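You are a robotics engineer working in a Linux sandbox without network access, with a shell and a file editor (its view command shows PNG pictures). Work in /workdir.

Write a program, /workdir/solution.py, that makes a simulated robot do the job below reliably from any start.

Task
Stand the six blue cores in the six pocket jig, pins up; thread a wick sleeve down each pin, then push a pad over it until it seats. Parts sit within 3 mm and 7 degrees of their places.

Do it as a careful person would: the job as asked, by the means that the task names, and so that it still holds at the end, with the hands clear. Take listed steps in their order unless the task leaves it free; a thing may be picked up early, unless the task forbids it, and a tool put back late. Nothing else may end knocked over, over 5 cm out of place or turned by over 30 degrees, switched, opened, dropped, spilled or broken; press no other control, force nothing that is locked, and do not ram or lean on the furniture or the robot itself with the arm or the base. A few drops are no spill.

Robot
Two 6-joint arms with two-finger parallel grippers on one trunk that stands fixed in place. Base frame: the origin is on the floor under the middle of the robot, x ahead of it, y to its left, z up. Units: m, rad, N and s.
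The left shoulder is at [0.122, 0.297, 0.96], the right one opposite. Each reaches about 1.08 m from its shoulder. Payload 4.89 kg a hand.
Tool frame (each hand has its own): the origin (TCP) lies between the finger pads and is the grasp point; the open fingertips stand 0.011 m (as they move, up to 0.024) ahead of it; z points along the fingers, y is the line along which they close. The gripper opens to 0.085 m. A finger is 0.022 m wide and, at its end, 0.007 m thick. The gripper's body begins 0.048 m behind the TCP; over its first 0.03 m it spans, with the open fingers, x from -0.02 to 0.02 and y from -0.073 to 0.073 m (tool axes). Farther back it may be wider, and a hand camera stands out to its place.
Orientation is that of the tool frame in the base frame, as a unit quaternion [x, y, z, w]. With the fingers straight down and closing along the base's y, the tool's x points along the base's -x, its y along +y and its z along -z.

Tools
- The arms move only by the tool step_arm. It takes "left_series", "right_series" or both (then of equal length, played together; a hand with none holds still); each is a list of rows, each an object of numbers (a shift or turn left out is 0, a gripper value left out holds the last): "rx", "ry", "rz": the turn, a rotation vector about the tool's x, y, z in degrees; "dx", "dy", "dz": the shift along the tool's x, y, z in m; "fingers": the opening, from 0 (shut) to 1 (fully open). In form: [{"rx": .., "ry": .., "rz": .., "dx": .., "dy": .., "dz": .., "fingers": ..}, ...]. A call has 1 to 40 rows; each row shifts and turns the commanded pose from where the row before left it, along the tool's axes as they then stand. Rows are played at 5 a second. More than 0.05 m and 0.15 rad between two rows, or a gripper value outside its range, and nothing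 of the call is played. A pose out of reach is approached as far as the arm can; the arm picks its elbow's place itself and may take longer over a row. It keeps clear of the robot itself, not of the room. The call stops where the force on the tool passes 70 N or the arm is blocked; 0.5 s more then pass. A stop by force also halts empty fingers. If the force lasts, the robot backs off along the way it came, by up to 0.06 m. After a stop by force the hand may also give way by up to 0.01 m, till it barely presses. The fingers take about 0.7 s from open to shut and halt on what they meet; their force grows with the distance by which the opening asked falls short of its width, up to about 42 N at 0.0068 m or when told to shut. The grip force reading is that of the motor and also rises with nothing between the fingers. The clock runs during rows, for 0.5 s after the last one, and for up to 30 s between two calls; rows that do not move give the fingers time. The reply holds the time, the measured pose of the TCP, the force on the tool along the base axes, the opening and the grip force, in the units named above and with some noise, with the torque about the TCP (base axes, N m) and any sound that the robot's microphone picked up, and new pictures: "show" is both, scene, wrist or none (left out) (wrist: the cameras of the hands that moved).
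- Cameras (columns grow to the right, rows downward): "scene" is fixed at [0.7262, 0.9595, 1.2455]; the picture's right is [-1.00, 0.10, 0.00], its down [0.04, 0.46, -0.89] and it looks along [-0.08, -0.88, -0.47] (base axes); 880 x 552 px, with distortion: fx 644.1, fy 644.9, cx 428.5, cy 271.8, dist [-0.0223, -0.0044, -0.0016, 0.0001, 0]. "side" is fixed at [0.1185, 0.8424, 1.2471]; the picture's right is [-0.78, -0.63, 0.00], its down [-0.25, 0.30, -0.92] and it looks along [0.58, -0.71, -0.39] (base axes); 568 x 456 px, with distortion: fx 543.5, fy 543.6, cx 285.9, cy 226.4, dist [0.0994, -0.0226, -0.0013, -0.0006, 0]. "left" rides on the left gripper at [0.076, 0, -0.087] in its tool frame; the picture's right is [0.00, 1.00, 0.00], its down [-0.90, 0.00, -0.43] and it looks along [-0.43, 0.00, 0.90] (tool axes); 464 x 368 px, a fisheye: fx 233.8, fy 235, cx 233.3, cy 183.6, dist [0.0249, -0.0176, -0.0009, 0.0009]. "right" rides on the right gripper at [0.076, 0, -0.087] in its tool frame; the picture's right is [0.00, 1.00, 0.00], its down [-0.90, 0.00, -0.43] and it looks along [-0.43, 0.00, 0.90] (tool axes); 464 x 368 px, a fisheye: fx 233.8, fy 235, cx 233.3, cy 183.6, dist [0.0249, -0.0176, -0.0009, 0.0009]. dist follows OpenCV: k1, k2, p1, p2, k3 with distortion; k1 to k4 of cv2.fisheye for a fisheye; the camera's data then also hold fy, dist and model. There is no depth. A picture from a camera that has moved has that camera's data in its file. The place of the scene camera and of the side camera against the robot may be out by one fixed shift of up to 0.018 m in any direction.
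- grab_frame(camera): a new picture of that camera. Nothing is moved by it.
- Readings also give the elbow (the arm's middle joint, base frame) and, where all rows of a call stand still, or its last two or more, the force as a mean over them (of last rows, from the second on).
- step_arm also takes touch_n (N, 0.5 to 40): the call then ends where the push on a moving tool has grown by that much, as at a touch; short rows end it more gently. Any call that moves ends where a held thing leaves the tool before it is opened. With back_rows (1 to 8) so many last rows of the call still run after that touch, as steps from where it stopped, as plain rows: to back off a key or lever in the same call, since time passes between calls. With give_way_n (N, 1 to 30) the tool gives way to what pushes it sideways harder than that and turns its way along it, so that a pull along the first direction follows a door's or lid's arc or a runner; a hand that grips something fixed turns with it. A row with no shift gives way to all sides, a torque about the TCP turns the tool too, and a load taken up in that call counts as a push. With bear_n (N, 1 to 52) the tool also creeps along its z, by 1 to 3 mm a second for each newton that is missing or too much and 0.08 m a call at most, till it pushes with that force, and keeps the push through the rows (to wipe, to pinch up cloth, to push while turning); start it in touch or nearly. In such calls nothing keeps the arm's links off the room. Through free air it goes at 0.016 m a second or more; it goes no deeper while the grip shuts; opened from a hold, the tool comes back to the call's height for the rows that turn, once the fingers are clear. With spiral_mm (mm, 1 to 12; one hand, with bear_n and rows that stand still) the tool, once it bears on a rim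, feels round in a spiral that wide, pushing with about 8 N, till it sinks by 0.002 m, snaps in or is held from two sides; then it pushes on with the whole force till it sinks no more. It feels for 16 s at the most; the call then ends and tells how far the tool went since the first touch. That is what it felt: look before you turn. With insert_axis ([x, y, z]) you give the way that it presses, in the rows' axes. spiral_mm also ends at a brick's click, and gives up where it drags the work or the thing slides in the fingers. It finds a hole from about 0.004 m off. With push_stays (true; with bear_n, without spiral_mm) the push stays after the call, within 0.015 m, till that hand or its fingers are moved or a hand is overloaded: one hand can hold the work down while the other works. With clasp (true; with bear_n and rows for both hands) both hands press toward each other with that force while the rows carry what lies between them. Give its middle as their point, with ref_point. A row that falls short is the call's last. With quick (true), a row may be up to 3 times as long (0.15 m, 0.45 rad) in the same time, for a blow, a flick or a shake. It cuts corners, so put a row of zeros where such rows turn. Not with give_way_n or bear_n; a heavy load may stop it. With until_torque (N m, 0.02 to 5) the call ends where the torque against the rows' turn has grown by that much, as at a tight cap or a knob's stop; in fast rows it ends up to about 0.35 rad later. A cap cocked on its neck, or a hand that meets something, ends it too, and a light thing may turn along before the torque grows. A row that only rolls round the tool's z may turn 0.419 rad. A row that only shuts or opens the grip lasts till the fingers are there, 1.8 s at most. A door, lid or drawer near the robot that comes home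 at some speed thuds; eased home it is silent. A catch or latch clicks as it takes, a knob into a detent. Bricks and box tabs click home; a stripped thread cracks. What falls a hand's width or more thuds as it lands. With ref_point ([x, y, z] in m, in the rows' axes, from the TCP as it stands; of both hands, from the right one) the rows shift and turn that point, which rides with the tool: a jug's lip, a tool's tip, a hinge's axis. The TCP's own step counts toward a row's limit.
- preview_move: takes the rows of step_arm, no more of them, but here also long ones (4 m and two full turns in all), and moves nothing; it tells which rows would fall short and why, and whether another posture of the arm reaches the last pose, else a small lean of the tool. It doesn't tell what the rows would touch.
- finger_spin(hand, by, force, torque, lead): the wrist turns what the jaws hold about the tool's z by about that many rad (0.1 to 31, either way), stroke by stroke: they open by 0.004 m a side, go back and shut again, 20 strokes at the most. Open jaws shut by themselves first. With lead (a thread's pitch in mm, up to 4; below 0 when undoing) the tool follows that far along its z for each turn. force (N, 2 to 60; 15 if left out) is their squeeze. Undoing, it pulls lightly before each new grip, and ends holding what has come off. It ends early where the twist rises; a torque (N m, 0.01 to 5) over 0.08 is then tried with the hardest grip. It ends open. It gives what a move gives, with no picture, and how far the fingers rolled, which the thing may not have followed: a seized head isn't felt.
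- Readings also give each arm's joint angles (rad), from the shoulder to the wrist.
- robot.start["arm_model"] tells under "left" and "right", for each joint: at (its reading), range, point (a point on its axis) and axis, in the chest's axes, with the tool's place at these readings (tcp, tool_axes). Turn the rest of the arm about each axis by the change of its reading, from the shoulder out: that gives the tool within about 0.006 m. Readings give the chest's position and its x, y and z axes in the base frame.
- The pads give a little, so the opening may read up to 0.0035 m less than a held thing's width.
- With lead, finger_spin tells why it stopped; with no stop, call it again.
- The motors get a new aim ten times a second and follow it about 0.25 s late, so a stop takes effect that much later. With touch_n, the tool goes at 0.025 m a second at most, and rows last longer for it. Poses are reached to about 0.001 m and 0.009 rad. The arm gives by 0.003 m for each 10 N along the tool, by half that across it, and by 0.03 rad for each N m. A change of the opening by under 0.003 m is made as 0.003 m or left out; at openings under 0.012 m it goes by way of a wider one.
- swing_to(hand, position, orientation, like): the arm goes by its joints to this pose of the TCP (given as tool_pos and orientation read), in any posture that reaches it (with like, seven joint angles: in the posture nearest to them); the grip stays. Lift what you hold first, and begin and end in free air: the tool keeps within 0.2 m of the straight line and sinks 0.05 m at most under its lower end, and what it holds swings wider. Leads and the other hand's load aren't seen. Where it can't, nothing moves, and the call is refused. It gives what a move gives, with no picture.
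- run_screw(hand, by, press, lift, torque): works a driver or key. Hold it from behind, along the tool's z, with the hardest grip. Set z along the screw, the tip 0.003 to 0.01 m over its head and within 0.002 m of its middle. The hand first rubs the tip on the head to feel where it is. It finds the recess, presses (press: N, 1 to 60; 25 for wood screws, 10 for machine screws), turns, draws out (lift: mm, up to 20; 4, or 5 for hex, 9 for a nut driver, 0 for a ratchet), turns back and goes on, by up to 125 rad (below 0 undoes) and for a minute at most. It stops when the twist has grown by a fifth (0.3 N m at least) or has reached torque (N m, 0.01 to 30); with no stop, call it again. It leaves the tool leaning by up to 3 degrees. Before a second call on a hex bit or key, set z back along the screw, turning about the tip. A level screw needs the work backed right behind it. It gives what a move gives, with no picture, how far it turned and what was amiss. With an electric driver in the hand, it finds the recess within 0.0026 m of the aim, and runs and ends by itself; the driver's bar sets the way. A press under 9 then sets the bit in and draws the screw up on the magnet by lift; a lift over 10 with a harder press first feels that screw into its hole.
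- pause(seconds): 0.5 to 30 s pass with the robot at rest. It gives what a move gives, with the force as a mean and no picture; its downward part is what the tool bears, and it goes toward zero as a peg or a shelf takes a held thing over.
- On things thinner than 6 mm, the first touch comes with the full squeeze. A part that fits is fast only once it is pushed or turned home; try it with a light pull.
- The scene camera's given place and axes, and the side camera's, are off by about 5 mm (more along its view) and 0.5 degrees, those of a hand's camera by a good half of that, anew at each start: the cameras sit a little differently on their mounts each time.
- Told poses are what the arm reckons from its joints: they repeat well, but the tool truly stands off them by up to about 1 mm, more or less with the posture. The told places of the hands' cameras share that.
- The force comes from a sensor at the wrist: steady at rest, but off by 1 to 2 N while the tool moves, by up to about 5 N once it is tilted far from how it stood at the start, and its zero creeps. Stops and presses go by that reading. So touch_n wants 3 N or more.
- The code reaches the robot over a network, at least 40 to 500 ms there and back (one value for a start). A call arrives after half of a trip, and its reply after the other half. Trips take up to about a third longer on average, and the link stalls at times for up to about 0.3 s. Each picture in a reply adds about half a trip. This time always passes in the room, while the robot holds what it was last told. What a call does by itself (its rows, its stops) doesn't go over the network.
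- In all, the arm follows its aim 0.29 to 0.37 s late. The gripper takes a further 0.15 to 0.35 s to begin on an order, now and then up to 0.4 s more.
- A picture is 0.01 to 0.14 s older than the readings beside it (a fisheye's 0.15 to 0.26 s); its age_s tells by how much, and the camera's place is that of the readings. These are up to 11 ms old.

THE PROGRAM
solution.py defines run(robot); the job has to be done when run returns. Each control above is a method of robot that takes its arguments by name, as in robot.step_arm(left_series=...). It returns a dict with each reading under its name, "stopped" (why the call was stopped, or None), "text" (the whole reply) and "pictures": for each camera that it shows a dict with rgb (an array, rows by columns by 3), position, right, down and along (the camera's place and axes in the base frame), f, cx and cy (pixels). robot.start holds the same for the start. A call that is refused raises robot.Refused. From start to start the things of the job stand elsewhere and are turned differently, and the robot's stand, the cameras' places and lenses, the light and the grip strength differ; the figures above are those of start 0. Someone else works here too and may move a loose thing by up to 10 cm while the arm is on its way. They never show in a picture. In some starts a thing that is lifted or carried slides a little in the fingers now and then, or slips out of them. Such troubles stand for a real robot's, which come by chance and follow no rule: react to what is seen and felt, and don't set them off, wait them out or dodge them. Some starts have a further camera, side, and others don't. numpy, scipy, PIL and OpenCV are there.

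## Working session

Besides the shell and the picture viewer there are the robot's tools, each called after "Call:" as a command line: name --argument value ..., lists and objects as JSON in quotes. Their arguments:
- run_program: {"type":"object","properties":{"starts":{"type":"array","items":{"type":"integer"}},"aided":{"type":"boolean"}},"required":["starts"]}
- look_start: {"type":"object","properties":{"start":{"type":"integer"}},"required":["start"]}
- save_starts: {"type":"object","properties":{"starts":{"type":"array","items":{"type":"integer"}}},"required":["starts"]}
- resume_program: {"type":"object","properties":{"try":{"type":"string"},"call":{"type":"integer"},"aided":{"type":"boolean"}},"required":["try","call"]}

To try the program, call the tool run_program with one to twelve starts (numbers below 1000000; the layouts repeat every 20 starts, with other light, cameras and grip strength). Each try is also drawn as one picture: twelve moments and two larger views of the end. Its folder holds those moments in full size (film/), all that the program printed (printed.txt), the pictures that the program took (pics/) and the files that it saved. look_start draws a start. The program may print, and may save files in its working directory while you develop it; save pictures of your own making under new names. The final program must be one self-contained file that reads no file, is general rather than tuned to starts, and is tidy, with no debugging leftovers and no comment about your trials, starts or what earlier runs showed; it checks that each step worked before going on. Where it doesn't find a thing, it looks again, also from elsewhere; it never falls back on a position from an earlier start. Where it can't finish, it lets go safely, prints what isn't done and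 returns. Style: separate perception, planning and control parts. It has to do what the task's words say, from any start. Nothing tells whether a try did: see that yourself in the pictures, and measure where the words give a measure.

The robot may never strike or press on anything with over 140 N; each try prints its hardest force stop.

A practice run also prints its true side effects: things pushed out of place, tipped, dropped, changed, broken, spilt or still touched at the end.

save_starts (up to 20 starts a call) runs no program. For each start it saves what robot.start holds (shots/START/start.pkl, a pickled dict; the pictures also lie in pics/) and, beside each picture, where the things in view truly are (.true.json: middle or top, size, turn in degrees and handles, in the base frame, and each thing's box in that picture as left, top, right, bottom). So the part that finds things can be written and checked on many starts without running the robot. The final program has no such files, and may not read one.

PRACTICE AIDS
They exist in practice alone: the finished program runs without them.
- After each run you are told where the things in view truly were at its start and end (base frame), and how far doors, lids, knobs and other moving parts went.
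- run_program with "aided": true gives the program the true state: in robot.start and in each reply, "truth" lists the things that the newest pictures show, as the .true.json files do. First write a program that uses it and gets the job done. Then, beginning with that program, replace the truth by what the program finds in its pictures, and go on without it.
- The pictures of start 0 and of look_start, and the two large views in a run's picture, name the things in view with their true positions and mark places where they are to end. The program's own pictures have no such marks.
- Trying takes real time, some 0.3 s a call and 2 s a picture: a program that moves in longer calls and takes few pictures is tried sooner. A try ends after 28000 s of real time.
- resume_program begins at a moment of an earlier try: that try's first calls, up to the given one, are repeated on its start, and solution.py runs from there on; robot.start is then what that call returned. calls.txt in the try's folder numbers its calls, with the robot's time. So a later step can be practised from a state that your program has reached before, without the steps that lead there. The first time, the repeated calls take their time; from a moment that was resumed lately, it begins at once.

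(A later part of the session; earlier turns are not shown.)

```bash
cd /workdir; cat src/62_handler.py src/70_job.py
```

```text
class Handler:
    """Takes parts, carries them and puts them down or in place, and checks each of these steps."""

    NUDGES = np.array([(0, 0, 0), (0, 0, 0), (0, 1.5, 0), (0, -1.5, 0), (1.5, 0, 0), (-1.5, 0, 0)]) * MM
    ENTERED = {CORE: -2 * MM, SLEEVE: 52 * MM, PAD: 56.5 * MM}      # a foot below this height has found its way in
    THREADED = 54 * MM
    FELT = 0.35        # N of grip force

    def __init__(self, world, planner, mover, scout):
        self.world, self.planner, self.mover, self.scout = world, planner, mover, scout

    def transfer(self, transfer):
        """Carry out a transfer. If that fails with the part in the hand, the part is laid down again."""
        grasp, arm = transfer.grasp, self.mover.arms[transfer.grasp.hand]
        kind = grasp.part.kind
        trace("transfer", kind.name, grasp.hand, transfer.pocket, apply(inverse(self.world.bench), grasp.part.middle) * 1000, "tool z", grasp.pose[:3, 2], "x", grasp.pose[:3, 0], grasp.width * 1000, grasp.opening * 1000, np.degrees(grasp.skew))
        try:
            self.take(arm, transfer)
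            if transfer.pocket is None:
                self.lay(arm, transfer.goal, grasp.opening)
            else:
                self.seat(arm, transfer)
        except Trouble:
            if arm.load:
                self.planner.failed.append(grasp.pose)
                self.put_back(arm, transfer)
            raise
        if transfer.pocket is not None:
            self.settle(kind, transfer.pocket)

    def take(self, arm, transfer):
        grasp, part = transfer.grasp, transfer.grasp.part
        trace_tag("hover", part.kind.name)
        if not self.scout.confirm(part, self.mover.go(arm.name, shifted(grasp.pose, HOVER * Z), grasp.opening, look=True)):
            self.planner.failed.append(grasp.pose)
            raise Trouble(f"a {part.kind.name} seems to have moved")
        left = arm.lower(grasp.pose, 6, 3 * MM)
        trace("  down", (arm.pose - grasp.pose)[:3, 3] * 1000)
        if left > 3 * MM or not self.close_on(arm, grasp, 3.5 * MM if transfer.pocket is None else 2 * MM):
            self.planner.failed.append(grasp.pose)
            part.inspected = False
            arm.grip(grasp.opening)
            arm.shift((HOVER - left) * Z)
            raise Trouble(f"the fingers did not get a good hold of a {part.kind.name}")
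        self.world.loose.remove(part)
        arm.load = Part(part.kind, shifted(transfer.held, (grasp.pose - arm.pose)[:3, 3] @ arm.pose[:3, :3] * [1, 0, 1]))
        trace_tag("lifted", part.kind.name)
        over = shifted(arm.pose, HOVER * Z)
        if arm.play(straight(arm.pose, over, 0.012)):
            self.check_hold(arm)
            arm.follow(straight(arm.pose, over, 0.012))
        if part.kind is PAD:
            self.check_hold(arm)

    def close_on(self, arm, grasp, squeeze):
        """Shut the fingers on a part. A pad is squeezed by no more than that, so that its bore stays round."""
        if grasp.part.kind is not PAD:
            return abs(arm.grip(0.0) - grasp.width + 0.4 * MM) < 1.4 * MM
        asked = aim = grasp.width - squeeze
        highest = 3 * MM if any(grasp.skew) else 1.2 * MM
        for _ in range(3):
            miss = arm.grip(asked) - aim
            trace("  pad width", asked * 1000, arm.opening * 1000)
            if -1.7 * MM < miss < highest:
                return True
            asked -= 0.7 * miss
            arm.grip(grasp.opening)
        return False

    def check_hold(self, arm, view=None):
        """Measure how the part sits in the fingers and return whether it showed well; raises if it is gone."""
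        load = arm.load
        if arm.opening > PIN_WIDTH / 3:
            pose, support = measure_held(view or arm.look(), load)
            trace("  held", TRACE["held"], (pose - load.pose)[:3, 3] * 1000, arm.opening * 1000, truth_off(load.kind, arm.pose @ pose))
            if support > FAINT_FIT:
                load.pose = pose
            if support > CLEAR_FIT or load.kind is not PAD or self.feels_pad(arm):
                return support > FAINT_FIT
        arm.load = None
        raise Surprise(f"a {load.kind.name} has slipped out of the {arm.name} hand", arm.pose[:3, 3])

    def feels_pad(self, arm):
        """Whether a pad bears on the fingers, at least once they have closed a little more."""
        if arm.reading("gripper_force") < self.FELT:
            arm.grip(PAD.width - 6 * MM)
            trace("  squeeze", arm.opening * 1000, arm.reading("gripper_force"))
        return arm.reading("gripper_force") > self.FELT

    def carry(self, arm, pose):
        """Bring the held part to a pose and return a picture from there, in which its hold has been checked."""
        for _ in range(4):
            try:
                view = self.mover.go(arm.name, pose @ inverse(arm.load.pose), look=True)
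            except Slip:
                self.check_hold(arm)
            else:
                self.check_hold(arm, view)
                return view
        raise Trouble(f"the {arm.load.kind.name} does not stay still in the fingers")

    def lay(self, arm, goal, opening):
        trace_tag("lay", arm.load.kind.name)
        self.carry(arm, shifted(goal, HOVER * Z))
        left = arm.lower(goal @ inverse(arm.load.pose), 4, 3 * MM)
        trace("  laid", left * 1000)
        if left > 8 * MM:
            self.planner.blocked.append(Part(arm.load.kind, goal).middle)
            raise Surprise(f"the {arm.load.kind.name} met something on its way down", self.planner.blocked[-1])
        self.let_go(arm, opening)

    def let_go(self, arm, opening):
        self.world.loose.append(Part(arm.load.kind, arm.pose @ arm.load.pose))
        arm.grip(opening)
        arm.load = None
        arm.shift(HOVER * Z)

    def put_back(self, arm, transfer):
        """Lay the held part where it came from, or else on a free spot, or else on what is under it."""
        grasp = transfer.grasp
        origin = grasp.part.pose @ grasp.tool @ transfer.held
        spots = self.planner.free_spots(grasp.part.middle, self.world.obstacles())[:2]
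        floor = np.array([*grasp.part.middle[:2], self.world.floor_under(grasp.part.middle)])
        for goal in [origin] + [shifted(origin, spot - floor) for spot in spots]:
            try:
                return self.lay(arm, goal, grasp.opening)
            except Trouble:
                if not arm.load:
                    raise
        arm.lower(shifted(arm.pose, (self.world.bench - arm.pose)[2, 3] * Z), 4)
        self.let_go(arm, grasp.opening)

    def seat(self, arm, transfer):
        """Put the held part in its pocket or over its pin, and draw the hand back.

        A part that slips out right over its place may well have fallen into it, so that counts as letting go.
        """
        kind, index = arm.load.kind, transfer.pocket
        try:
            self.guide_in(arm, transfer)
        except Surprise:
            if arm.load or pose_gap(arm.pose @ transfer.held, transfer.goal)[0] > 0.06:
                raise
        arm.grip(RELEASE_OPENING[kind])
        arm.load = None
        self.world.stacks[index].append(self.world.placed(kind, index))
        arm.shift(-RETREAT * arm.pose[:3, 2])

    def guide_in(self, arm, transfer):
        """Line the held part up by sight and lower it; where it meets an edge, lift it and try a little aside."""
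        kind, index = arm.load.kind, transfer.pocket
        pocket = self.world.pocket(index)
        entry = shifted(transfer.goal, (ENTRY_HEIGHT[kind] - (transfer.goal - pocket)[2, 3]) * Z)
        for nudge in self.NUDGES:
            trace_tag("entry", kind.name, index)
            view = self.carry(arm, entry)
            shift = self.scout.pocket_shift(view.behind(arm.load), index) + pocket[:3, :3] @ nudge
            if self.insert(arm, shifted(transfer.goal, shift), pocket[2, 3] + shift[2]):
                return
        raise Trouble(f"a {kind.name} did not go into pocket {index + 1}")

    def insert(self, arm, goal, rim):
        """Lower the held part towards its goal; returns whether it has found its way in."""
        load = arm.load
        if load.kind is PAD:
            trace_tag("threaded")
            arm.lower(shifted(goal, (rim + self.THREADED - goal[2, 3]) * Z) @ inverse(load.pose), 3, 3 * MM)
            if not self.check_hold(arm) or (arm.pose @ load.pose)[2, 3] - rim > self.ENTERED[PAD]:
                return False
        arm.lower(goal @ inverse(load.pose), 8 if load.kind is CORE else 3, 3 * MM)
        trace("  insert", (arm.pose @ load.pose - goal)[:3, 3] * 1000, arm.reading("ft_force"), arm.opening * 1000)
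        return (arm.pose @ load.pose)[2, 3] - rim < self.ENTERED[load.kind]

    def settle(self, kind, index, pressed=False):
        """Make sure that the top part of a pocket sits in its place; square it and push it home as needed."""
        stack, seat, squared = self.world.stacks[index], self.world.placed(kind, index), pressed
        for _ in range(5):
            if kind is PAD:
                stack[-1] = Part(kind, shifted(seat.pose, PAD.length * Z))
            part = self.scout.find_seated(kind, index)
            if part is None:
                stack.pop()
                raise Surprise(f"the {kind.name} is missing from pocket {index + 1}", seat.middle)
            height = (part.pose - seat.pose)[2, 3]
            stack[-1] = Part(kind, shifted(seat.pose, height * Z))
            yaw = self.scout.pad_yaw(index, part) if kind is PAD else 0.0
            if yaw is None or abs(yaw) > np.radians(6.5 if squared else 3) or (kind is PAD and height > 6 * MM):
                self.square(index, height, yaw)
                pressed, squared = False, True
            elif (height < 1.8 * MM and (pressed or kind is not PAD)) or self.press(kind, index):
                stack[-1] = replace(seat, inspected=True)
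                return
        raise Trouble(f"the {kind.name} in pocket {index + 1} does not sit right")

    def square(self, index, height, yaw):
        """Take a pad on its pin lightly by its flats, turn it square and bring it down to its seat."""
        opening = 36 * MM if yaw is None or height > 6 * MM else 26 * MM
        yaw_sets = [(side + np.degrees(yaw or 0.0), side) for side in (90, -90)]
        tips = PAD.seat + height + PAD.length - 12 * MM
        way = self.planner.over_pocket(index, tips, opening, yaw_sets, self.mover.hands)
        if way is None:
            raise Trouble(f"no hand reaches the pad in pocket {index + 1}")
        hand, (turned, square) = way
        arm, lean = self.mover.arms[hand], np.arccos(-square[2, 2])
        self.mover.go(hand, shifted(turned, HOVER * Z), opening)
        left = arm.lower(turned, 4)
        if left < 6 * MM:
            arm.grip(16.5 * MM * np.cos(lean) + 12 * MM * np.sin(lean))
            trace("  square", left * 1000, np.degrees(lean), arm.opening * 1000)
            arm.play(straight(arm.pose, square, 0.01, 0.08))
            if height > 6 * MM:
                arm.lower(shifted(square, (3 * MM - height) * Z), 4, 2 * MM)
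            arm.grip(26 * MM)
        arm.follow(straight(arm.pose, shifted(arm.pose, ((turned - arm.pose)[2, 3] + HOVER) * Z), 0.015))

    def press(self, kind, index):
        """Push a core or pad home with the fingertips on either side of the pin; returns whether it stopped at its seat."""
        opening, top = 8 * MM, kind.seat + (PAD.length if kind is PAD else FLANGE.high[2])
        way = self.planner.over_pocket(index, top, opening, [(0,), (180,)], self.mover.hands)
        if way is None:
            raise Trouble(f"no hand reaches pocket {index + 1}")
        hand, (home,) = way
        arm, pin_top = self.mover.arms[hand], CORE.seat + CORE.length
        home = shifted(home, FINGER_WIDTH / 2.6 * abs(home[2, 0]) * Z)
        over = shifted(home, (pin_top - top + 15 * MM) * Z)
        self.mover.go(hand, over, opening)
        arm.lower(shifted(home, 5 * MM * Z), 5)
        arm.lower(shifted(home, -18 * MM * Z), 16 if kind is PAD else 8, MM)
        left = (arm.pose - home)[2, 3]
        trace("  press", left * 1000, arm.reading("ft_force"), arm.opening * 1000)
        arm.follow(straight(arm.pose, over, 0.012))
        return abs(left) < 2.5 * MM


# ======================================================================================
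# The job
# ======================================================================================

class Job:
    """Cores, then sleeves, then pads; a step that fails is followed by a fresh look and another try."""

    PATIENCE = 14      # steps in a row that may pass without another part in place

    def __init__(self, robot):
        self.world = World()
        self.mover = Mover(robot, self.world)
        self.planner = Planner(self.world, {hand: arm.kinematics for hand, arm in self.mover.arms.items()})
        self.scout = Scout(self.world, self.planner, self.mover)
        self.handler = Handler(self.world, self.planner, self.mover, self.scout)
        self.surprise = None

    def attempt(self, step, *arguments):
        """Run a step and return whether it worked."""
        try:
            step(*arguments)
        except Trouble as trouble:
            print(f"Setback: {trouble}.")
            trace("SETBACK", trouble)
            if isinstance(trouble, Surprise):
                self.surprise = trouble
            return False
        return True

    def catch_up(self):
        """Look the bench over again if a step has met with a surprise."""
        surprise, self.surprise = self.surprise, None
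        if surprise:
            self.scout.survey(surprise.spot)

    def inspect(self, part, hand=None):
        hands = sorted(self.planner.hands_for(part.middle), key=lambda other: other != hand)
        if not self.scout.inspect(part, hands):
            raise Surprise(f"a {part.kind.name} is not where it was seen", part.middle)

    def free_pads(self):
        """Lay pads that the filled jig would hem in on open bench, while it is still empty."""
        self.catch_up()
        for pad in filter(self.planner.hemmed_in, self.world.parts(PAD)):
            if not pad.inspected:
                self.inspect(pad)
            transfer = self.planner.hemmed_in(pad) and self.planner.shifting(pad, range(POCKETS))
            if transfer:
                self.handler.transfer(transfer)

    def advance(self, kind):
        """Take the next step towards another part of this kind in its place."""
        self.catch_up()
        transfer = self.planner.next_transfer(kind)
        doubtful = [part for part in self.world.parts(kind) if not part.inspected]
        if transfer and transfer.grasp.part.inspected:
            self.handler.transfer(transfer)
        elif transfer:
            self.inspect(transfer.grasp.part, transfer.grasp.hand)
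        elif doubtful:
            self.inspect(doubtful[0])
        else:
            self.planner.failed.clear()
            raise Surprise(f"no {kind.name} is within reach")

    def fill(self, kind):
        idle = 0
        while self.world.waiting(kind) and idle < self.PATIENCE:
            wanted = self.world.wanted(kind)
            self.attempt(self.advance, kind)
            idle = 0 if self.world.wanted(kind) < wanted else idle + 1

    def review(self):
        """Look at every finished pocket once more, and put right what is not."""
        for index, stack in enumerate(self.world.stacks):
            if len(stack) == len(LAYERS):
                self.attempt(self.handler.settle, PAD, index, stack[-1].inspected)

    def undone(self):
        """What is not done, in words."""
        for number, stack in enumerate(self.world.stacks, 1):
            lacking = [kind.name for kind in LAYERS[len(stack):]]
            if lacking:
                yield f"pocket {number} has no {', no '.join(lacking)}"
            elif not stack[-1].inspected:
                yield f"the pad in pocket {number} is not seated"

    def run(self):
        if any(self.attempt(self.scout.orient) for _ in range(3)):
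            any(self.attempt(self.free_pads) for _ in range(4))
            for _ in range(2):
                for kind in LAYERS:
                    self.fill(kind)
                self.review()
                if not any(self.undone()):
                    break
        for hand in self.mover.hands:
            self.attempt(self.mover.park, hand)
        undone = "; ".join(self.undone())
        print(f"Not done: {undone}." if undone else "All six cores stand in the jig, each with its sleeve and pad.")


def run(robot):
    Job(robot).run()
```

```bash
cd /workdir; sed -n 1,175p runs/021_start200/trace.txt | cut -c1-220 | grep -v "^ *[0-9.]* *inspect" | head -150
```

```text
22.5 #6 calibrate 820 [-1.11  0.77  3.34] [-0.2   0.39 -0.24] [840.27 159.68 786.5 ] 90.02 rms px 0.12 shift 0.45
49.4 #13 calibrate 615 [ 1.77 -0.8   1.86] [-0.43  0.23  0.06] [841.06 159.67 787.13] 89.86 rms px 0.11 shift 0.35
58.2 #16 holder rack 68.32 0.69
58.2 #16 holder tray 37.59 0.53
58.2 #16   racked 0.57 True
58.2 #16   racked 0.56 True
58.2 #16   racked 0.51 True
58.2 #16   racked 0.49 True
58.2 #16   racked 0.5 True
58.2 #16   racked 0.56 True
58.2 #16   spot core [714.4  401.8  774.82] [0.62 0.62 1.98 0.17]
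58.2 #16   spot core [729.35 350.79 774.82] [0.63 0.63 3.53 0.15]
58.2 #16   spot core [699.46 454.32 774.82] [0.63 0.63 0.74 0.4 ]
58.2 #16   spot core [874.9  400.14 774.82] [0.52 0.52 0.64 0.41]
58.2 #16   spot core [845.01 503.67 774.82] [0.6  0.6  1.49 0.51]
58.2 #16   spot core [859.95 448.15 774.82] [0.54 0.54 2.3  0.67]
58.2 #16   spot pad [760.45 -51.25 774.82] [0.76 0.76 1.02 0.46]
58.2 #16   spot pad [ 680.89 -106.67  774.82] [0.73 0.73 1.05 0.37]
58.2 #16   spot pad [827.96 -37.81 774.82] [0.56 0.56 1.02 0.82]
58.2 #16   spot pad [751.51  14.76 774.82] [0.71 0.71 1.94 0.38]
58.2 #16   spot pad [ 800.8  -195.29  774.82] [0.67 0.67 1.56 0.01]
58.2 #16   spot pad [700.46 -39.19 774.82] [0.72 0.72 1.68 0.5 ]
58.2 #16 stock sleeve [-75.39 110.36  16.  ]
58.2 #16 stock sleeve [-41.95 114.35  16.  ]
58.2 #16 stock sleeve [ -8.03 118.78  16.  ]
58.2 #16 stock sleeve [ 25.89 122.52  16.  ]
58.2 #16 stock sleeve [ 59.41 126.58  16.  ]
58.2 #16 stock sleeve [ 93.45 130.75  16.  ]
58.2 #16 stock core [199.27  84.68  13.08]
58.2 #16 stock core [306.53 115.55  13.08]
58.2 #16 stock core [252.87 100.14  13.08]
58.2 #16 stock core [332.58  24.31  13.08]
58.2 #16 stock core [278.56   8.69  13.08]
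58.2 #16 stock core [225.73  -6.47  13.08]
58.2 #16 stock pad [-211.27   79.49    8.73]
58.2 #16 stock pad [-266.79  159.03    8.73]
58.2 #16 stock pad [-198.95  139.36    8.73]
58.2 #16 stock pad [-146.36   88.68    8.73]
58.2 #16 stock pad [-355.72   38.86    8.73]
58.2 #16 stock pad [-196.23   13.36    8.73]
81.4 #19   inspect pad True 3 0.6 T:[-66.6 -15.1  -0.6] yaw 137/32 tilt 90/90 [ 0.6   0.6   2.42 -0.28]
81.4 #19 transfer pad right None [-195.57   13.91    8.73] tool z [ 0. -0. -1.] x [-0.53  0.85  0.  ] 32.0 42.0 [0. 0. 0.]
87.1 #20   confirm 0.62 [-0.29 -0.13 -0.02] T:[-66.3 -15.   -0.5] yaw 137/32 tilt 90/90
91.2 #21   down [-0.08 -0.59 -0.21]
92.8 #22   pad width 28.5 28.1
95.4 #24   held [ 0.52  0.51 -0.19  0.  ] [-0.28  0.1   0.06] 28.1 T:[-66.3 -14.6 -40.4] yaw 137/32 tilt 90/90
104.5 #25   held [ 0.48  0.48 -0.26 -7.  ] [-0.18 -0.35 -0.05] 28.1 T:[-69.3  23.5 -40. ] yaw -91/-90 tilt 90/90
108.7 #26   laid 0.98
129.0 #32   inspect core True 3 0.53 T:[-0.  -0.3 -0.9] yaw 100/99 tilt 86/86 [0.53 0.53 1.09 0.08]
129.0 #32   inspect core False 3 0.56 T:[ 0.4 -0.  -0.9] yaw 106/106 tilt 86/86 [0.56 0.56 0.24 0.03]
129.0 #32 transfer core left 0 [199.55  84.85  13.08] tool z [-0.65 -0.11 -0.75] x [-0.74 -0.12  0.66] 28.0 38.0 [0. 0. 0.]
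139.6 #33   confirm 0.59 [-0.56 -0.54 -0.04] T:[ 0.5  0.2 -0.9] yaw 100/99 tilt 86/86
143.7 #34   down [ 0.18  0.45 -0.7 ]
153.1 #37   held [ 0.34  0.34 -0.24  0.  ] [-0.12 -0.07 -0.05] 27.7 T:[0.3 0.6 0.6] yaw 90/90 tilt 1/0
153.1 #37   jig 0.63 [ 0.13 -0.07 -0.51]
156.0 #38   insert [-0.57 -0.4   3.43] [-4.1, 1.8, 4.4] 27.7
161.5 #41   seated core 0 0.49 [-0.13  0.04 -0.34] T:[-0.4  0.3 -0.5] yaw 90/89 tilt 0/0
173.1 #44   inspect core False 3 0.55 T:[ 0.2  0.4 -0.9] yaw -80/-81 tilt 86/86 [ 0.55  0.55  0.41 -0.27]
173.1 #44   inspect core True 3 0.53 T:[-0.4  0.3 -0.9] yaw -72/-73 tilt 86/86 [ 0.53  0.53  0.34 -0.31]
173.1 #44 transfer core left 1 [225.05  -6.52  13.08] tool z [ 0.56  0.17 -0.81] x [0.77 0.24 0.59] 28.0 35.0 [0. 0. 0.]
183.7 #45   confirm 0.65 [ 0.7   1.2  -0.13] T:[-1.2 -0.7 -0.8] yaw -72/-72 tilt 86/86
187.8 #46   down [ 0.75 -0.84 -0.25]
197.7 #49   held [ 0.35  0.35 -1.8   0.  ] [-1.09 -0.07 -0.69] 27.7 T:[ 0.8  0.6 -0. ] yaw 90/90 tilt 0/0
197.7 #49   jig 0.55 [ 0.02  0.01 -0.61]
200.7 #50   insert [-0.8  -0.03 -0.26] [-2.9, 0.8, -1.5] 27.7
205.6 #53   seated core 1 0.51 [-0.08 -0.18 -0.13] T:[-0.5  0.5 -0.7] yaw 90/89 tilt 0/0
205.6 #53 transfer core left 2 [253.27 100.35  13.08] tool z [-0.63 -0.18 -0.75] x [-0.73 -0.21  0.66] 28.0 38.0 [0. 0. 0.]
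212.2 #54   confirm 0.6 [-0.63 -0.15 -0.03] T:[ 1.   0.3 -0.9] yaw 106/106 tilt 86/86
216.1 #55   down [0.24 0.19 1.3 ]
225.6 #58   held [ 0.4   0.39 -0.42  0.  ] [-0.37  0.58 -0.07] 27.7 T:[ 0.3 -0.6  0.1] yaw 91/90 tilt 1/0
225.6 #58   jig 0.55 [ 0.06  0.04 -0.32]
228.4 #59   insert [-0.24 -0.03  3.56] [-4.6, 1.9, 4.6] 27.7
233.7 #62   seated core 2 0.5 [ 0.1  -0.32 -0.26] T:[-0.7 -0.4 -0.6] yaw 90/89 tilt 0/0
244.9 #65   inspect core True 3 0.52 T:[-0.4  0.2 -0.9] yaw 110/110 tilt 86/86 [ 0.52  0.52  1.42 -0.37]
244.9 #65 transfer core left 3 [306.97 115.6   13.08] tool z [-0.62 -0.22 -0.75] x [-0.71 -0.25  0.66] 28.0 33.0 [0. 0. 0.]
252.4 #66   confirm 0.62 [-0.47 -0.48 -0.03] T:[ 0.1  0.7 -0.9] yaw 110/110 tilt 86/86
256.6 #67   down [-0.23 -0.09 -0.3 ]
265.9 #70   held [ 0.37  0.37 -0.35  0.  ] [-0.36  0.47 -0.08] 27.7 T:[0.3 0.2 0.4] yaw 90/90 tilt 1/0
265.9 #70   jig 0.51 [-0.07 -0.07 -0.4 ]
268.7 #71   insert [-0.04  0.3   3.74] [-4.2, 1.3, 4.5] 27.7
274.4 #74   seated core 3 0.5 [ 0.1   0.21 -0.4 ] T:[-0.8  0.1 -0.4] yaw 90/-90 tilt 0/0
274.4 #74 transfer core left None [278.94   9.16  13.08] tool z [-0.07 -0.01 -1.  ] x [-0.98 -0.16  0.07] 28.0 38.0 [0. 0. 0.]
278.6 #75   confirm 0.53 [ 0.38 -0.4   0.1 ] T:[-0.1  0.6 -1. ] yaw -80/-81 tilt 86/86
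282.7 #76   down [ 0.34 -0.26 -0.17]
288.5 #79   held [ 0.39  0.42 -1.18  0.  ] [ 0.4   0.32 -0.4 ] 28.1 T:[-0.1  0.3 -0.9] yaw -90/-90 tilt 87/86
292.5 #80   laid 5.56
325.1 #87   inspect sleeve False 3 0.6 T:[-0.4 -0.1 -0.8] yaw -83/97 tilt 0/0 [ 0.38  0.38  1.7  -1.22]
325.1 #87   inspect core True 3 0.54 T:[ 0.3  0.3 -0.9] yaw -90/-91 tilt 86/86 [0.54 0.54 1.37 0.08]
325.1 #87 transfer core right 4 [109.91  71.07   9.08] tool z [ 0.66 -0.01 -0.75] x [ 0.75 -0.01  0.66] 28.0 38.0 [0. 0. 0.]
344.1 #90   confirm 0.68 [ 0.8   1.7  -0.04] T:[-0.5 -1.1 -0.9] yaw -90/-91 tilt 86/86
348.4 #91   down [-0.33 -0.48  0.  ]
358.3 #94   held [ 0.42  0.4  -0.76  0.  ] [-0.63  0.32 -0.26] 27.7 T:[-0.4 -0.8 -0.6] yaw 90/90 tilt 1/0
358.3 #94   jig 0.58 [-0.55  0.08 -0.05]
361.4 #95   insert [ 0.23  0.51 -0.77] [0.9, 0.4, 0.0] 27.7
366.2 #98   seated core 4 0.57 [ 0.08  0.09 -0.14] T:[-0.8  0.2 -0.7] yaw 90/-90 tilt 0/0
386.0 #102   inspect core True 3 0.52 T:[-0.5  0.9 -0.9] yaw -75/-76 tilt 86/86 [0.52 0.52 0.36 0.03]
386.0 #102 transfer core left None [332.42  24.46  13.08] tool z [ 0.1   0.03 -0.99] x [-0.96 -0.24 -0.1 ] 28.0 38.0 [0. 0. 0.]
392.4 #103   confirm 0.53 [-0.28  0.05 -0.12] T:[-0.3  0.9 -0.8] yaw -75/-76 tilt 86/86
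396.6 #104   down [-0.16  0.78  0.92]
402.3 #107   held [0.46 0.47 0.79 0.  ] [0.13 0.01 0.45] 27.7 T:[-0.3  0.5 -0.5] yaw -60/-60 tilt 87/86
405.8 #108   laid 13.05
409.3 #109   held [0.39 0.39 0.22 0.  ] [-0.06 -0.07  0.23] 27.7 T:[0.3 0.3 0. ] yaw -76/-76 tilt 87/86
413.5 #110   laid -0.12
416.3 #112 SETBACK the core met something on its way down
450.0 #122 holder rack 67.52 0.6
450.0 #122 holder tray 39.25 0.48
450.0 #122   racked 0.51 True
450.0 #122   racked 0.51 True
450.0 #122   racked 0.51 True
450.0 #122   racked 0.51 True
450.0 #122   racked 0.57 True
450.0 #122   racked 0.56 True
450.0 #122   spot core [845.01 503.67 774.82] [0.58 0.58 0.45 0.36]
450.0 #122   spot pad [ 682.39 -106.67  774.82] [0.7  0.7  2.69 1.28]
450.0 #122   spot pad [701.96 -39.19 774.82] [0.7  0.7  1.31 1.58]
450.0 #122   spot pad [ 800.8  -195.29  774.82] [ 0.66  0.66  1.1  -0.1 ]
450.0 #122   spot pad [761.95 -51.25 774.82] [0.73 0.73 2.73 1.1 ]
450.0 #122   spot pad [ 752.87 -129.24  774.82] [0.78 0.78 1.22 0.67]
450.0 #122   spot pad [751.51  14.76 774.82] [0.72 0.72 1.75 1.66]
450.0 #122   spot pad [865.89 383.65 774.82] [0.21 0.21 1.23 0.21]
450.0 #122   spot pad [760.96 -51.52 769.55] [0.73 0.73 2.66 1.11]
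450.0 #122   spot pad [ 681.37 -106.95  769.55] [0.7  0.7  2.72 1.27]
450.0 #122   spot pad [701.1  -39.13 769.55] [0.7  0.7  1.3  1.58]
450.0 #122   spot pad [751.84  13.4  769.55] [0.72 0.72 1.68 1.66]
450.0 #122   spot pad [ 801.45 -196.01  769.55] [ 0.66  0.66  0.88 -0.1 ]
450.0 #122   spot pad [ 751.13 -129.68  770.53] [0.78 0.78 1.21 0.67]
450.0 #122 stock sleeve [-76.34 110.38  16.  ]
450.0 #122 stock sleeve [-42.55 114.44  16.  ]
450.0 #122 stock sleeve [ -7.65 118.83  16.  ]
450.0 #122 stock sleeve [ 26.52 123.68  16.  ]
450.0 #122 stock sleeve [ 59.83 127.53  16.  ]
450.0 #122 stock sleeve [ 93.44 131.41  16.  ]
450.0 #122 stock core [332.93  23.42  13.08]
450.0 #122 stock pad [-289.47   88.02    8.73]
450.0 #122 stock pad [-211.26   78.99    8.73]
450.0 #122 stock pad [-145.75   88.56    8.73]
450.0 #122 stock pad [-266.44  158.28    8.73]
450.0 #122 stock pad [-198.9   138.61    8.73]
450.0 #122 stock pad [-355.68   38.64    8.73]
472.4 #126   inspect core True 3 0.52 T:[-0.6  0.6 -0.9] yaw -76/-77 tilt 86/86 [ 0.52  0.52  0.44 -0.21]
472.4 #126 transfer core left None [332.75  23.4   13.08] tool z [ 0.27  0.06 -0.96] x [-0.93 -0.22 -0.28] 28.0 38.0 [0. 0. 0.]
478.9 #127   confirm 0.52 [-0.33  0.11 -0.19] T:[-0.3  0.5 -0.7] yaw -76/-76 tilt 86/86
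483.1 #128   down [-0.05 -0.09 -0.58]
488.8 #131   held [0.46 0.46 0.65 0.  ] [ 0.17 -0.05  0.32] 27.7 T:[0.  0.3 0.3] yaw -60/-60 tilt 85/85
492.8 #132   laid 5.11
505.4 #137   inspect core True 3 0.56 T:[-0.5  1.1 -0.7] yaw -61/-62 tilt 89/89 [ 0.43  0.56 17.1   0.81]
505.4 #137 transfer core left None [111.2   69.23   9.89] tool z [ 0.21  0.11 -0.97] x [0.86 0.46 0.23] 2.4 12.4 [0. 0. 0.]
512.4 #138   confirm 0.55 [ 0.3   1.07 -0.14] T:[-0.9  0.1 -0.6] yaw -61/-61 tilt 89/89
516.5 #139   down [ 0.13 -0.1  -0.35]
522.2 #142   held [ 0.47  0.49 -2.23  0.  ] [-1.16  0.24 -0.85] 2.3 T:[-0.4  0.6 -0.6] yaw -60/-60 tilt 86/86
```

```bash
cd /workdir; cat src/14_find.py src/16_measure.py
```

```text
def greenness(rgb):
    return rgb[..., 1] - rgb[..., 0]


def paleness(rgb):
    red, green, blue = np.moveaxis(rgb, -1, 0)
    neutral = (blue > 0.75 * red) & (blue < 1.25 * green) & (green > 110)
    return np.clip((red / np.maximum(green, 1) - 0.85) / 0.09, 0, 1) * neutral


def thinness(rgb):
    """High on small pale things in a map of the bench; long bright edges along its rows are left out."""
    ridges = cv2.morphologyEx(rgb[..., 0], cv2.MORPH_TOPHAT, np.ones((7, 7)))
    ridges = cv2.morphologyEx(ridges, cv2.MORPH_TOPHAT, np.ones((1, 23)))
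    return np.minimum(ridges / 80, 1) * (rgb[..., 0] > 0.8 * rgb.max(axis=-1))


def blueness(rgb):
    return np.float32((rgb[..., 2] > 1.15 * rgb[..., 1] + 8) & (rgb[..., 2] > rgb[..., 0] + 35))


# How a part shows from above: its colour, the size of that patch, the colour's least share, the spacing.
SIGNATURES = {CORE: (blueness, 15 * MM, 0.3, 20 * MM), SLEEVE: (thinness, 4 * MM, 0.3, 14 * MM),
              PAD: (paleness, 21 * MM, 0.55, 27 * MM)}
# Pitch and roll, in degrees, of a part that rests on a floor, and of one that leans on something.
FLAT_ATTITUDES = {CORE: [(86, 0), (86, 180), (86, 90), (86, -90), (0, 0)], SLEEVE: [(90, 0), (0, 0)], PAD: [(90, 0), (0, 0)]}
LEANING_ATTITUDES = {CORE: [*itertools.product((73, 87, 101), range(0, 360, 30)),
                            *itertools.product((28, 43, 58, 116), range(0, 360, 90))],
                     SLEEVE: [(65, 0), (115, 0), (40, 0), (140, 0)],
                     PAD: [(75, 0), (105, 0), (90, 20), (90, -20), (90, 45), (90, -45), (90, 90), (55, 0), (125, 0)]}
FAINT_FIT, CLEAR_FIT = 0.3, 0.38      # shares of a model's edges that suggest a part, and that show it


class Overhead:
    """The bench from above, pieced together from pictures at one height; 'screens' are boxes that hide it."""

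    def __init__(self, views, jig, screens, height, step=1.5 * MM):
        (x0, x1), (y0, y1) = SURVEYED
        self.step, self.bench = step, jig[2, 3] - POCKET_HEIGHT
        self.frame = jig @ make_pose([(x0 + x1) / 2, (y0 + y1) / 2, height - POCKET_HEIGHT])
        self.points = apply(self.frame, grid(0, X, Y, (x1 - x0) / 2, (y1 - y0) / 2, step))
        self.on_bench = (apply(inverse(jig), self.points)[..., :2] < np.array(BENCH_TOP)[:, 1] - 6 * MM).all(axis=-1)
        self.layers = []
        for view in views:
            pixels = view.project(self.points)
            steepness = unit(view.eye - self.points)[..., 2]
            weight = np.float32(view.at(pixels, view.clear) * steepness * (steepness > 0.55))
            eye = apply(inverse(self.frame), view.eye)
            for frame, low, high in screens:
                corners = apply(inverse(self.frame) @ frame, list(itertools.product(*zip(low, high))))
                corners[:, 2] = np.clip(corners[:, 2], -height, 0.9 * eye[2])
                shadow = eye + (corners - eye) * (eye[2] / (eye[2] - corners[:, 2]))[:, None]
                cells = np.rint((shadow[:, :2] + [(x1 - x0) / 2, (y1 - y0) / 2]) / step).astype(np.int32)
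                cv2.fillConvexPoly(weight, cv2.convexHull(cells), 0)
            self.layers.append((view.at(pixels), weight))
        self.weight = sum(weight for _, weight in self.layers)

    def mean(self, measure, size):
        """The measure, averaged over the pictures and over squares of that size; and how well each is seen."""
        window = (2 * round(size / self.step / 2) + 1,) * 2
        total = cv2.blur(sum(measure(rgb) * weight for rgb, weight in self.layers), window)
        weight = cv2.blur(self.weight, window)
        return total / np.maximum(weight, 1e-3), weight

    def spots(self, measure, size, least, apart):
        """Middles of the patches of about that size where the measure is high, the highest first."""
        share, weight = self.mean(measure, size)
        share = cv2.GaussianBlur(share * np.minimum(weight / 0.5, 1), (0, 0), size / self.step / 3) * self.on_bench
        while share.max() > least:
            spot = self.points.reshape(-1, 3)[share.argmax()]
            share[np.linalg.norm(self.points - spot, axis=-1) < apart] = 0
            yield spot

    def find_holder(self, views, kind, sign):
        """The rack, which is greener than the bench (sign 1), or the tray, which is less so (sign -1)."""
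        green, weight = self.mean(greenness, 0)
        image = sign * (green - np.median(green[weight > 0.3])) * (weight > 0.3)
        half = kind.bulk[0].high[:2]
        patch = grid(0, X, Y, 0.16, 0.16, 2 * self.step)
        best = (8.0, None)
        for angle in np.radians(np.arange(0, 180, 3)):
            beyond = (np.abs(patch @ turn(Z * angle))[..., :2] - half).max(axis=-1)
            inside, around = (beyond < 0) & (beyond > -0.02), (beyond > 0) & (beyond < 0.012)
            template = np.float32(inside / inside.sum() - around / around.sum())
            score = cv2.filter2D(np.float32(image[::2, ::2]), -1, template, borderType=cv2.BORDER_CONSTANT)
            if score.max() > best[0]:
                middle = self.points[::2, ::2].reshape(-1, 3)[score.argmax()]
                best = (score.max(), make_pose([*middle[:2], self.bench], self.frame[:3, :3] @ turn(Z * angle)))
        if best[1] is None:
            return None
        near = best_views(views, best[1][:3, 3])
        swings = [best[1] @ make_pose(0, turn(Z * angle)) for angle in np.radians(np.arange(-4, 4.1, 1))]
        pose, _ = max((best_shift(kind.looks, near, pose, square(6 * MM, 1.5 * MM)) for pose in swings), key=second)
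        pose, support = refine(kind.looks, near, pose, motions(pose[:3, 3], (5 * MM * X, 5 * MM * Y), [0.05 * Z]))
        trace("holder", kind.name, best[0], support)
        return Part(kind, pose) if support > 0.2 else None


def second(pair):
    return pair[1]


def best_views(views, point, count=3):
    """The nearest views that show the surroundings of a point."""
    around = point + square(0.015, 0.015)
    showing = [view for view in views if view.shows(around).all() and unit(view.eye - point)[2] > 0.2]
    return sorted(showing, key=lambda view: np.linalg.norm(view.eye - point))[:count]


def resting_pose(kind, rotation, anchor, spot, floor):
    """A part in this attitude on a floor at that height, with its anchor point over the spot."""
    lowest = min((solid.vertices @ rotation[2]).min() for solid in kind.looks)
    return make_pose([*(spot - rotation @ anchor)[:2], floor - lowest], rotation)


def level_motions(part, shift, swing):
    return motions(part.middle, shift * np.eye(3)[:2], [swing * Z])


def free_motions(part, shift, swing):
    return motions(part.middle, shift * np.eye(3), swing * np.eye(3))


def anchor_of(kind):
    """The point of a part by which its colour gives it away."""
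    return (CELL.low + CELL.high) / 2 if kind is CORE else kind.length / 2 * Z


def looks_white(sleeve, views):
    """Whether a sleeve's place shows white and not green: an empty hole of the rack has much the same edges."""
    colours = np.array([view.sample(apply(sleeve.pose, np.outer(np.linspace(10, 20, 6) * MM, Z))) for view in views])
    return np.median(greenness(colours) / np.maximum(colours[..., 1], 1)) < 0.33


def blue_overlap(core, views):
    """From 0 to 1, how well a core's cell covers the blue about it: its edges alone hardly tell its two sides apart."""
    shared = total = 0.0
    for view in views:
        middle = apply(core.pose, anchor_of(CORE))
        right = unit(np.cross(view.pose[:3, 1], middle - view.eye))
        patch = grid(middle, right, unit(np.cross(middle - view.eye, right)), 19 * MM, 19 * MM, MM).reshape(-1, 3)
        eye, local = (apply(inverse(core.pose), points) for points in (view.eye, patch))
        blue, cell = blueness(view.sample(patch)) > 0, CELL.hides(2 * local - eye, eye)
        if eye[2] > CELL.high[2]:
            cell &= ~np.any([solid.hides(2 * local - eye, eye) for solid in CORE.looks[1:3]], axis=0)
        shared, total = shared + (blue & cell).sum(), total + (blue | cell).sum()
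    return shared / max(total, 1)


def stands_out(sleeve, views):
    """From 0 to 1, how much brighter a sleeve's place is than what lies beside it and beyond its ends."""
    line, leads = apply(sleeve.pose, np.outer(np.linspace(0, SLEEVE.length, 7), Z)), []
    for view in views:
        sight = unit(sleeve.middle - view.eye)
        side = 5.5 * MM * unit(np.cross(sleeve.pose[:3, 2], sight))
        beyond, spread = np.cross(sight, side), np.outer([-0.3, 0, 0.3], side)
        patches = line[1:-1], line[1:-1] + side, line[1:-1] - side, line[0] - beyond + spread, line[-1] + beyond + spread
        inside, *around = (np.median(view.sample(patch)[..., 0]) for patch in patches)
        leads.append(inside - np.mean(sorted(around)[-2:]))
    return np.clip(np.median(leads) / 70, 0, 1)


def resting_trials(kind, views, spot, floor, attitudes):
    """The few poses about a spot, in these attitudes (pitch and roll), that fit the pictures best."""
    if kind is CORE:
        yaws, shifts = range(0, 360, 6), square(3 * MM, 1.5 * MM)
    else:
        yaws, shifts = range(0, 180, 10), square(8 * MM, 2 * MM if kind is PAD else MM)
    trials = []
    for (pitch, roll), yaw in itertools.product(attitudes, yaws):
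        if kind is not SLEEVE or pitch or not yaw:
            rotation = turn(Z * np.radians(yaw)) @ turn(X * np.radians(pitch)) @ turn(Z * np.radians(roll))
            pose = resting_pose(kind, rotation, anchor_of(kind), spot, floor)
            trials.append(best_shift(kind.looks, views, pose, shifts, 1.4))
    trials = (Part(kind, pose) for pose, _ in sorted(trials, key=second, reverse=True))
    return list(itertools.islice((trial for trial in trials if kind is not SLEEVE or looks_white(trial, views)), 4))


def colour_credit(part, views):
    """By what to multiply the share of a loose part's edges found, for how well the colours there suit it."""
    if part.kind is CORE:
        return 0.85 + 0.25 * blue_overlap(part, views)
    return stands_out(part, views) if part.kind is SLEEVE and not part.upright else 1.0


def fit_loose(kind, views, spot, floor, close=False):
    """The likeliest pose of a loose part about a spot, and the share of its edges found there.

    It is taken to rest flat on the floor unless a clearly different pose fits clearly better.
    """
    def fitted(trials, freedom):
        fits = (refine(kind.looks, views, trial.pose, freedom(trial, 4 * MM, 0.14)) for trial in trials)
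        return [(pose, support * colour_credit(Part(kind, pose), views)) for pose, support in fits]

    def like_flat(pose):
        rise = (Part(kind, pose).middle - Part(kind, flat).middle)[2]
        return abs(rise) < 3 * MM and np.abs(np.abs(pose[2, :3]) - np.abs(flat[2, :3])).max() < 0.1

    trials = resting_trials(kind, views, spot, floor, FLAT_ATTITUDES[kind])
    if not trials:
        return make_pose(spot), 0.0
    flat, support = max(fitted(trials, level_motions), key=second)
    fits = fitted([Part(kind, flat), *trials], free_motions)
    support = max([support] + [share for pose, share in fits if like_flat(pose)])
    if close and (kind is PAD or support < CLEAR_FIT + 0.03):
        fits += fitted(resting_trials(kind, views, spot, floor, LEANING_ATTITUDES[kind]), free_motions)
    free = max(fits, key=second)
    TRACE["fit"] = np.array([support, free[1], np.degrees(pose_gap(flat, free[0])[1]), (Part(kind, free[0]).middle - Part(kind, flat).middle)[2] * 1000])
    return free if free[1] > support + 0.045 else (flat, support)


def looks_of(part):
    return RACKED_SLEEVE if part.kind is SLEEVE and part.upright else part.kind.looks


def refit(part, views, search):
    """A loose part's pose, corrected by a small level shift, and the share of its edges found."""
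    pose, _ = best_shift(looks_of(part), views, part.pose, square(search, MM / 2))
    return refine(looks_of(part), views, pose, level_motions(Part(part.kind, pose), 1.5 * MM, 0.03))


def recheck(part, view):
    """A loose part's pose, corrected across the line of sight of one picture, and the share of its edges found."""
    sight = unit(part.middle - view.eye)
    right = unit(np.cross(view.pose[:3, 1], sight))
    down = np.cross(sight, right)
    pose, _ = best_shift(looks_of(part), [view], part.pose, grid(0, right, down, 2.5 * MM, 2.5 * MM, MM / 2).reshape(-1, 3))
    return refine(looks_of(part), [view], pose, motions(part.middle, (MM * right, MM * down), [0.03 * Z]))


def fit_closely(part, views, floor):
    """The pose of a loose part as close pictures have it, and the share of its edges found."""
    fits = [fit_loose(part.kind, views, apply(part.pose, anchor_of(part.kind)), floor, close=True)]
    if part.kind is SLEEVE and part.upright:
        pose, support = refit(part, views, 4 * MM)
        fits.append((pose, support * looks_white(Part(SLEEVE, pose), views)))
    TRACE["fits"] = [f[1] for f in fits]
    return max(fits, key=second)


def find_racked(views, rack):
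    """The sleeves that stand in the rack."""
    found = []
    for hole in RACK_HOLES:
        sleeve = Part(SLEEVE, rack.pose @ make_pose(hole))
        near = best_views(views, sleeve.middle)
        if near:
            sleeve.pose, support = refit(sleeve, near, 4 * MM)
            trace("  racked", support, looks_white(sleeve, near))
            if support > FAINT_FIT and looks_white(sleeve, near):
                found.append(sleeve)
    return found


def find_loose(kind, sources, views, floor_under, known):
    """Parts of one kind at the spots that the sources name, the likeliest first; 'known' things are left out."""
    fits = []
    for source in sources:
        spots = (spot for spot in source if all(part.distance([*spot[:2], part.middle[2]]) > 5 * MM for part in known))
        for spot in itertools.islice(spots, 20):
            near = best_views(views, spot)
            if near:
                fits.append(fit_loose(kind, near, spot, floor_under(spot)))
                trace("  spot", kind.name, spot * 1000, TRACE["fit"])
    found = []
    for pose, support in sorted(fits, key=second, reverse=True):
        part = Part(kind, pose)
        if (support > FAINT_FIT or kind is CORE) and all(other.distance(part.middle) > 2 * MM for other in [*known, *found]):
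            found.append(part)
    return found


def stack_looks(layers):
    """What shows of a pocket with that many parts in place, in the pocket's frame."""
    if layers == 0:
        return POCKET.looks
    shown = [(POCKET.looks[:1], 0.0), (CORE.looks[1:], CORE.seat), (SLEEVE.looks[:1], SLEEVE.seat), (PAD.looks[:1], PAD.seat)]
    return [solid.shifted(height * Z) for solids, height in shown[:layers + 1] for solid in solids]


def locate_jig(view, jig, layers):
    """The jig's pose as this very picture has it, given how many parts each pocket holds."""
    solids = [solid.shifted(offset * X) for offset, count in zip(pocket_offsets(), layers)
              if count is not None for solid in stack_looks(count)]
    return refine(solids, [view], jig, motions(0, 0.8 * MM * np.eye(3)))


def locate_pin(view, pocket, layers):
    """The pocket's frame, moved onto the pin of the core that stands in it."""
    return refine(stack_looks(layers)[2:], [view], pocket, motions(pocket[:3, 3], 0.6 * MM * np.eye(3)[:2], [0.02 * Z]))


def measure_held(view, load):
    """The pose of a part in the fingers, and the share of its edges found.

    One picture does not tell depth: a part that shows well out of place is taken to have slid along the
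    fingers, any other to be off across the line of sight. A pad's roll about its bore is left out.
    """
    tool, start = view.tool, view.tool @ load.pose
    looks, rolls = (SQUEEZED_PAD, (0, 7, -7, 14, -14)) if load.kind is PAD else (load.kind.looks, [0])
    across, closing, along = tool[:3, :3].T
    pivot = apply(tool, (fingertip(view.opening) - 8 * MM) * Z)
    trials = []
    for roll in (make_pose(0, turn(Z * angle)) for angle in np.radians(rolls)):
        trials.append((roll, *best_shift(looks, [view], start @ roll, np.outer(np.arange(-4, 14, 0.5) * MM, along))))
    roll, slid, _ = max(trials, key=lambda trial: trial[-1])
    steady, support = refine(looks, [view], start @ roll, motions(pivot, 0.6 * MM * tool[:3, :3].T, [0.01 * closing]))
    slid, slid_support = refine(looks, [view], slid,
                                motions(pivot, (2 * MM * along, 0.3 * MM * across, 0.6 * MM * closing), [0.02 * closing]))
    slide, sight = (slid - start)[:3, 3], unit(pivot - view.eye)
    TRACE["held"] = np.array([support, slid_support, slide @ along / MM, np.degrees(np.arcsin(roll[1, 0]))])
    if slid_support > support and abs(slide @ along) > 2.2 * MM:
        steady, support = slid if slide @ along > 0 else shifted(slid, -(slide @ sight) * sight), slid_support
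    return inverse(tool) @ steady @ inverse(roll), support


def fit_seated(kind, views, pocket):
    """The pose of a core or pad in a pocket, where it may stand too high or turned, and its share of edges."""
    looks, yaws = (CORE.looks[1:], (0, 180)) if kind is CORE else (PAD.looks[:1], range(0, 180, 10))
    shifts = grid(16 * MM * Z, pocket[:3, 0], 2 * Z, 2 * MM, 8.5 * MM, 0.5 * MM).reshape(-1, 3)
    trials = [best_shift(looks, views, pocket @ make_pose(kind.seat * Z, turn(Z * np.radians(yaw))), shifts) for yaw in yaws]
    return max((refine(looks, views, pose, motions(pose[:3, 3], (0.7 * MM * X, 0.7 * MM * Y, 2 * MM * Z), [0.08 * Z]))
                for pose, _ in sorted(trials, key=second, reverse=True)[:3]), key=second)


def pad_yaw(view, pocket, height):
    """By how much a pad with its foot at that height is turned against its pocket, from a steep view."""
    trials = [best_shift(LIT_PAD_TOP, [view], pocket @ make_pose(height * Z, turn(Z * np.radians(yaw))),
                         square(2.5 * MM, MM / 2)) for yaw in range(0, 180, 6)]
    pose, support = max((refine(LIT_PAD_TOP, [view], pose, level_motions(Part(PAD, pose), 1.5 * MM, 0.1))
                         for pose, _ in sorted(trials, key=second, reverse=True)[:3]), key=second)
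    trace("  pad top", support)
    yaw = signed_angle(pocket[:3, 0], pose[:3, 0], Z)
    return (yaw + np.pi / 2) % np.pi - np.pi / 2 if support > CLEAR_FIT else None


def sleeve_share(view, pocket):
    """Near 1 if the stem over a pocket has edges as far apart as a sleeve's, near 0 if as a bare pin's."""
    step = MM / 4
    across = unit(np.cross(Z, view.eye - pocket[:3, 3]))
    patch = view.sample(grid(apply(pocket, 38 * MM * Z), across, Z, 6 * MM, 8 * MM, step))
    light = patch.sum(axis=-1, keepdims=True) + 30
    hues = np.dstack([patch / light, 0.1 * np.log(light)])
    edges = np.median(np.linalg.norm(np.gradient(hues, axis=1), axis=-1), axis=0)
    middles = len(edges) // 2 + np.arange(-6, 7)
    wide, narrow = (np.minimum(edges[middles - half], edges[middles + half]).max()
                    for half in (round(3.2 * MM / step), round(1.3 * MM / step)))
    return wide / max(wide + narrow, 1e-9)
```

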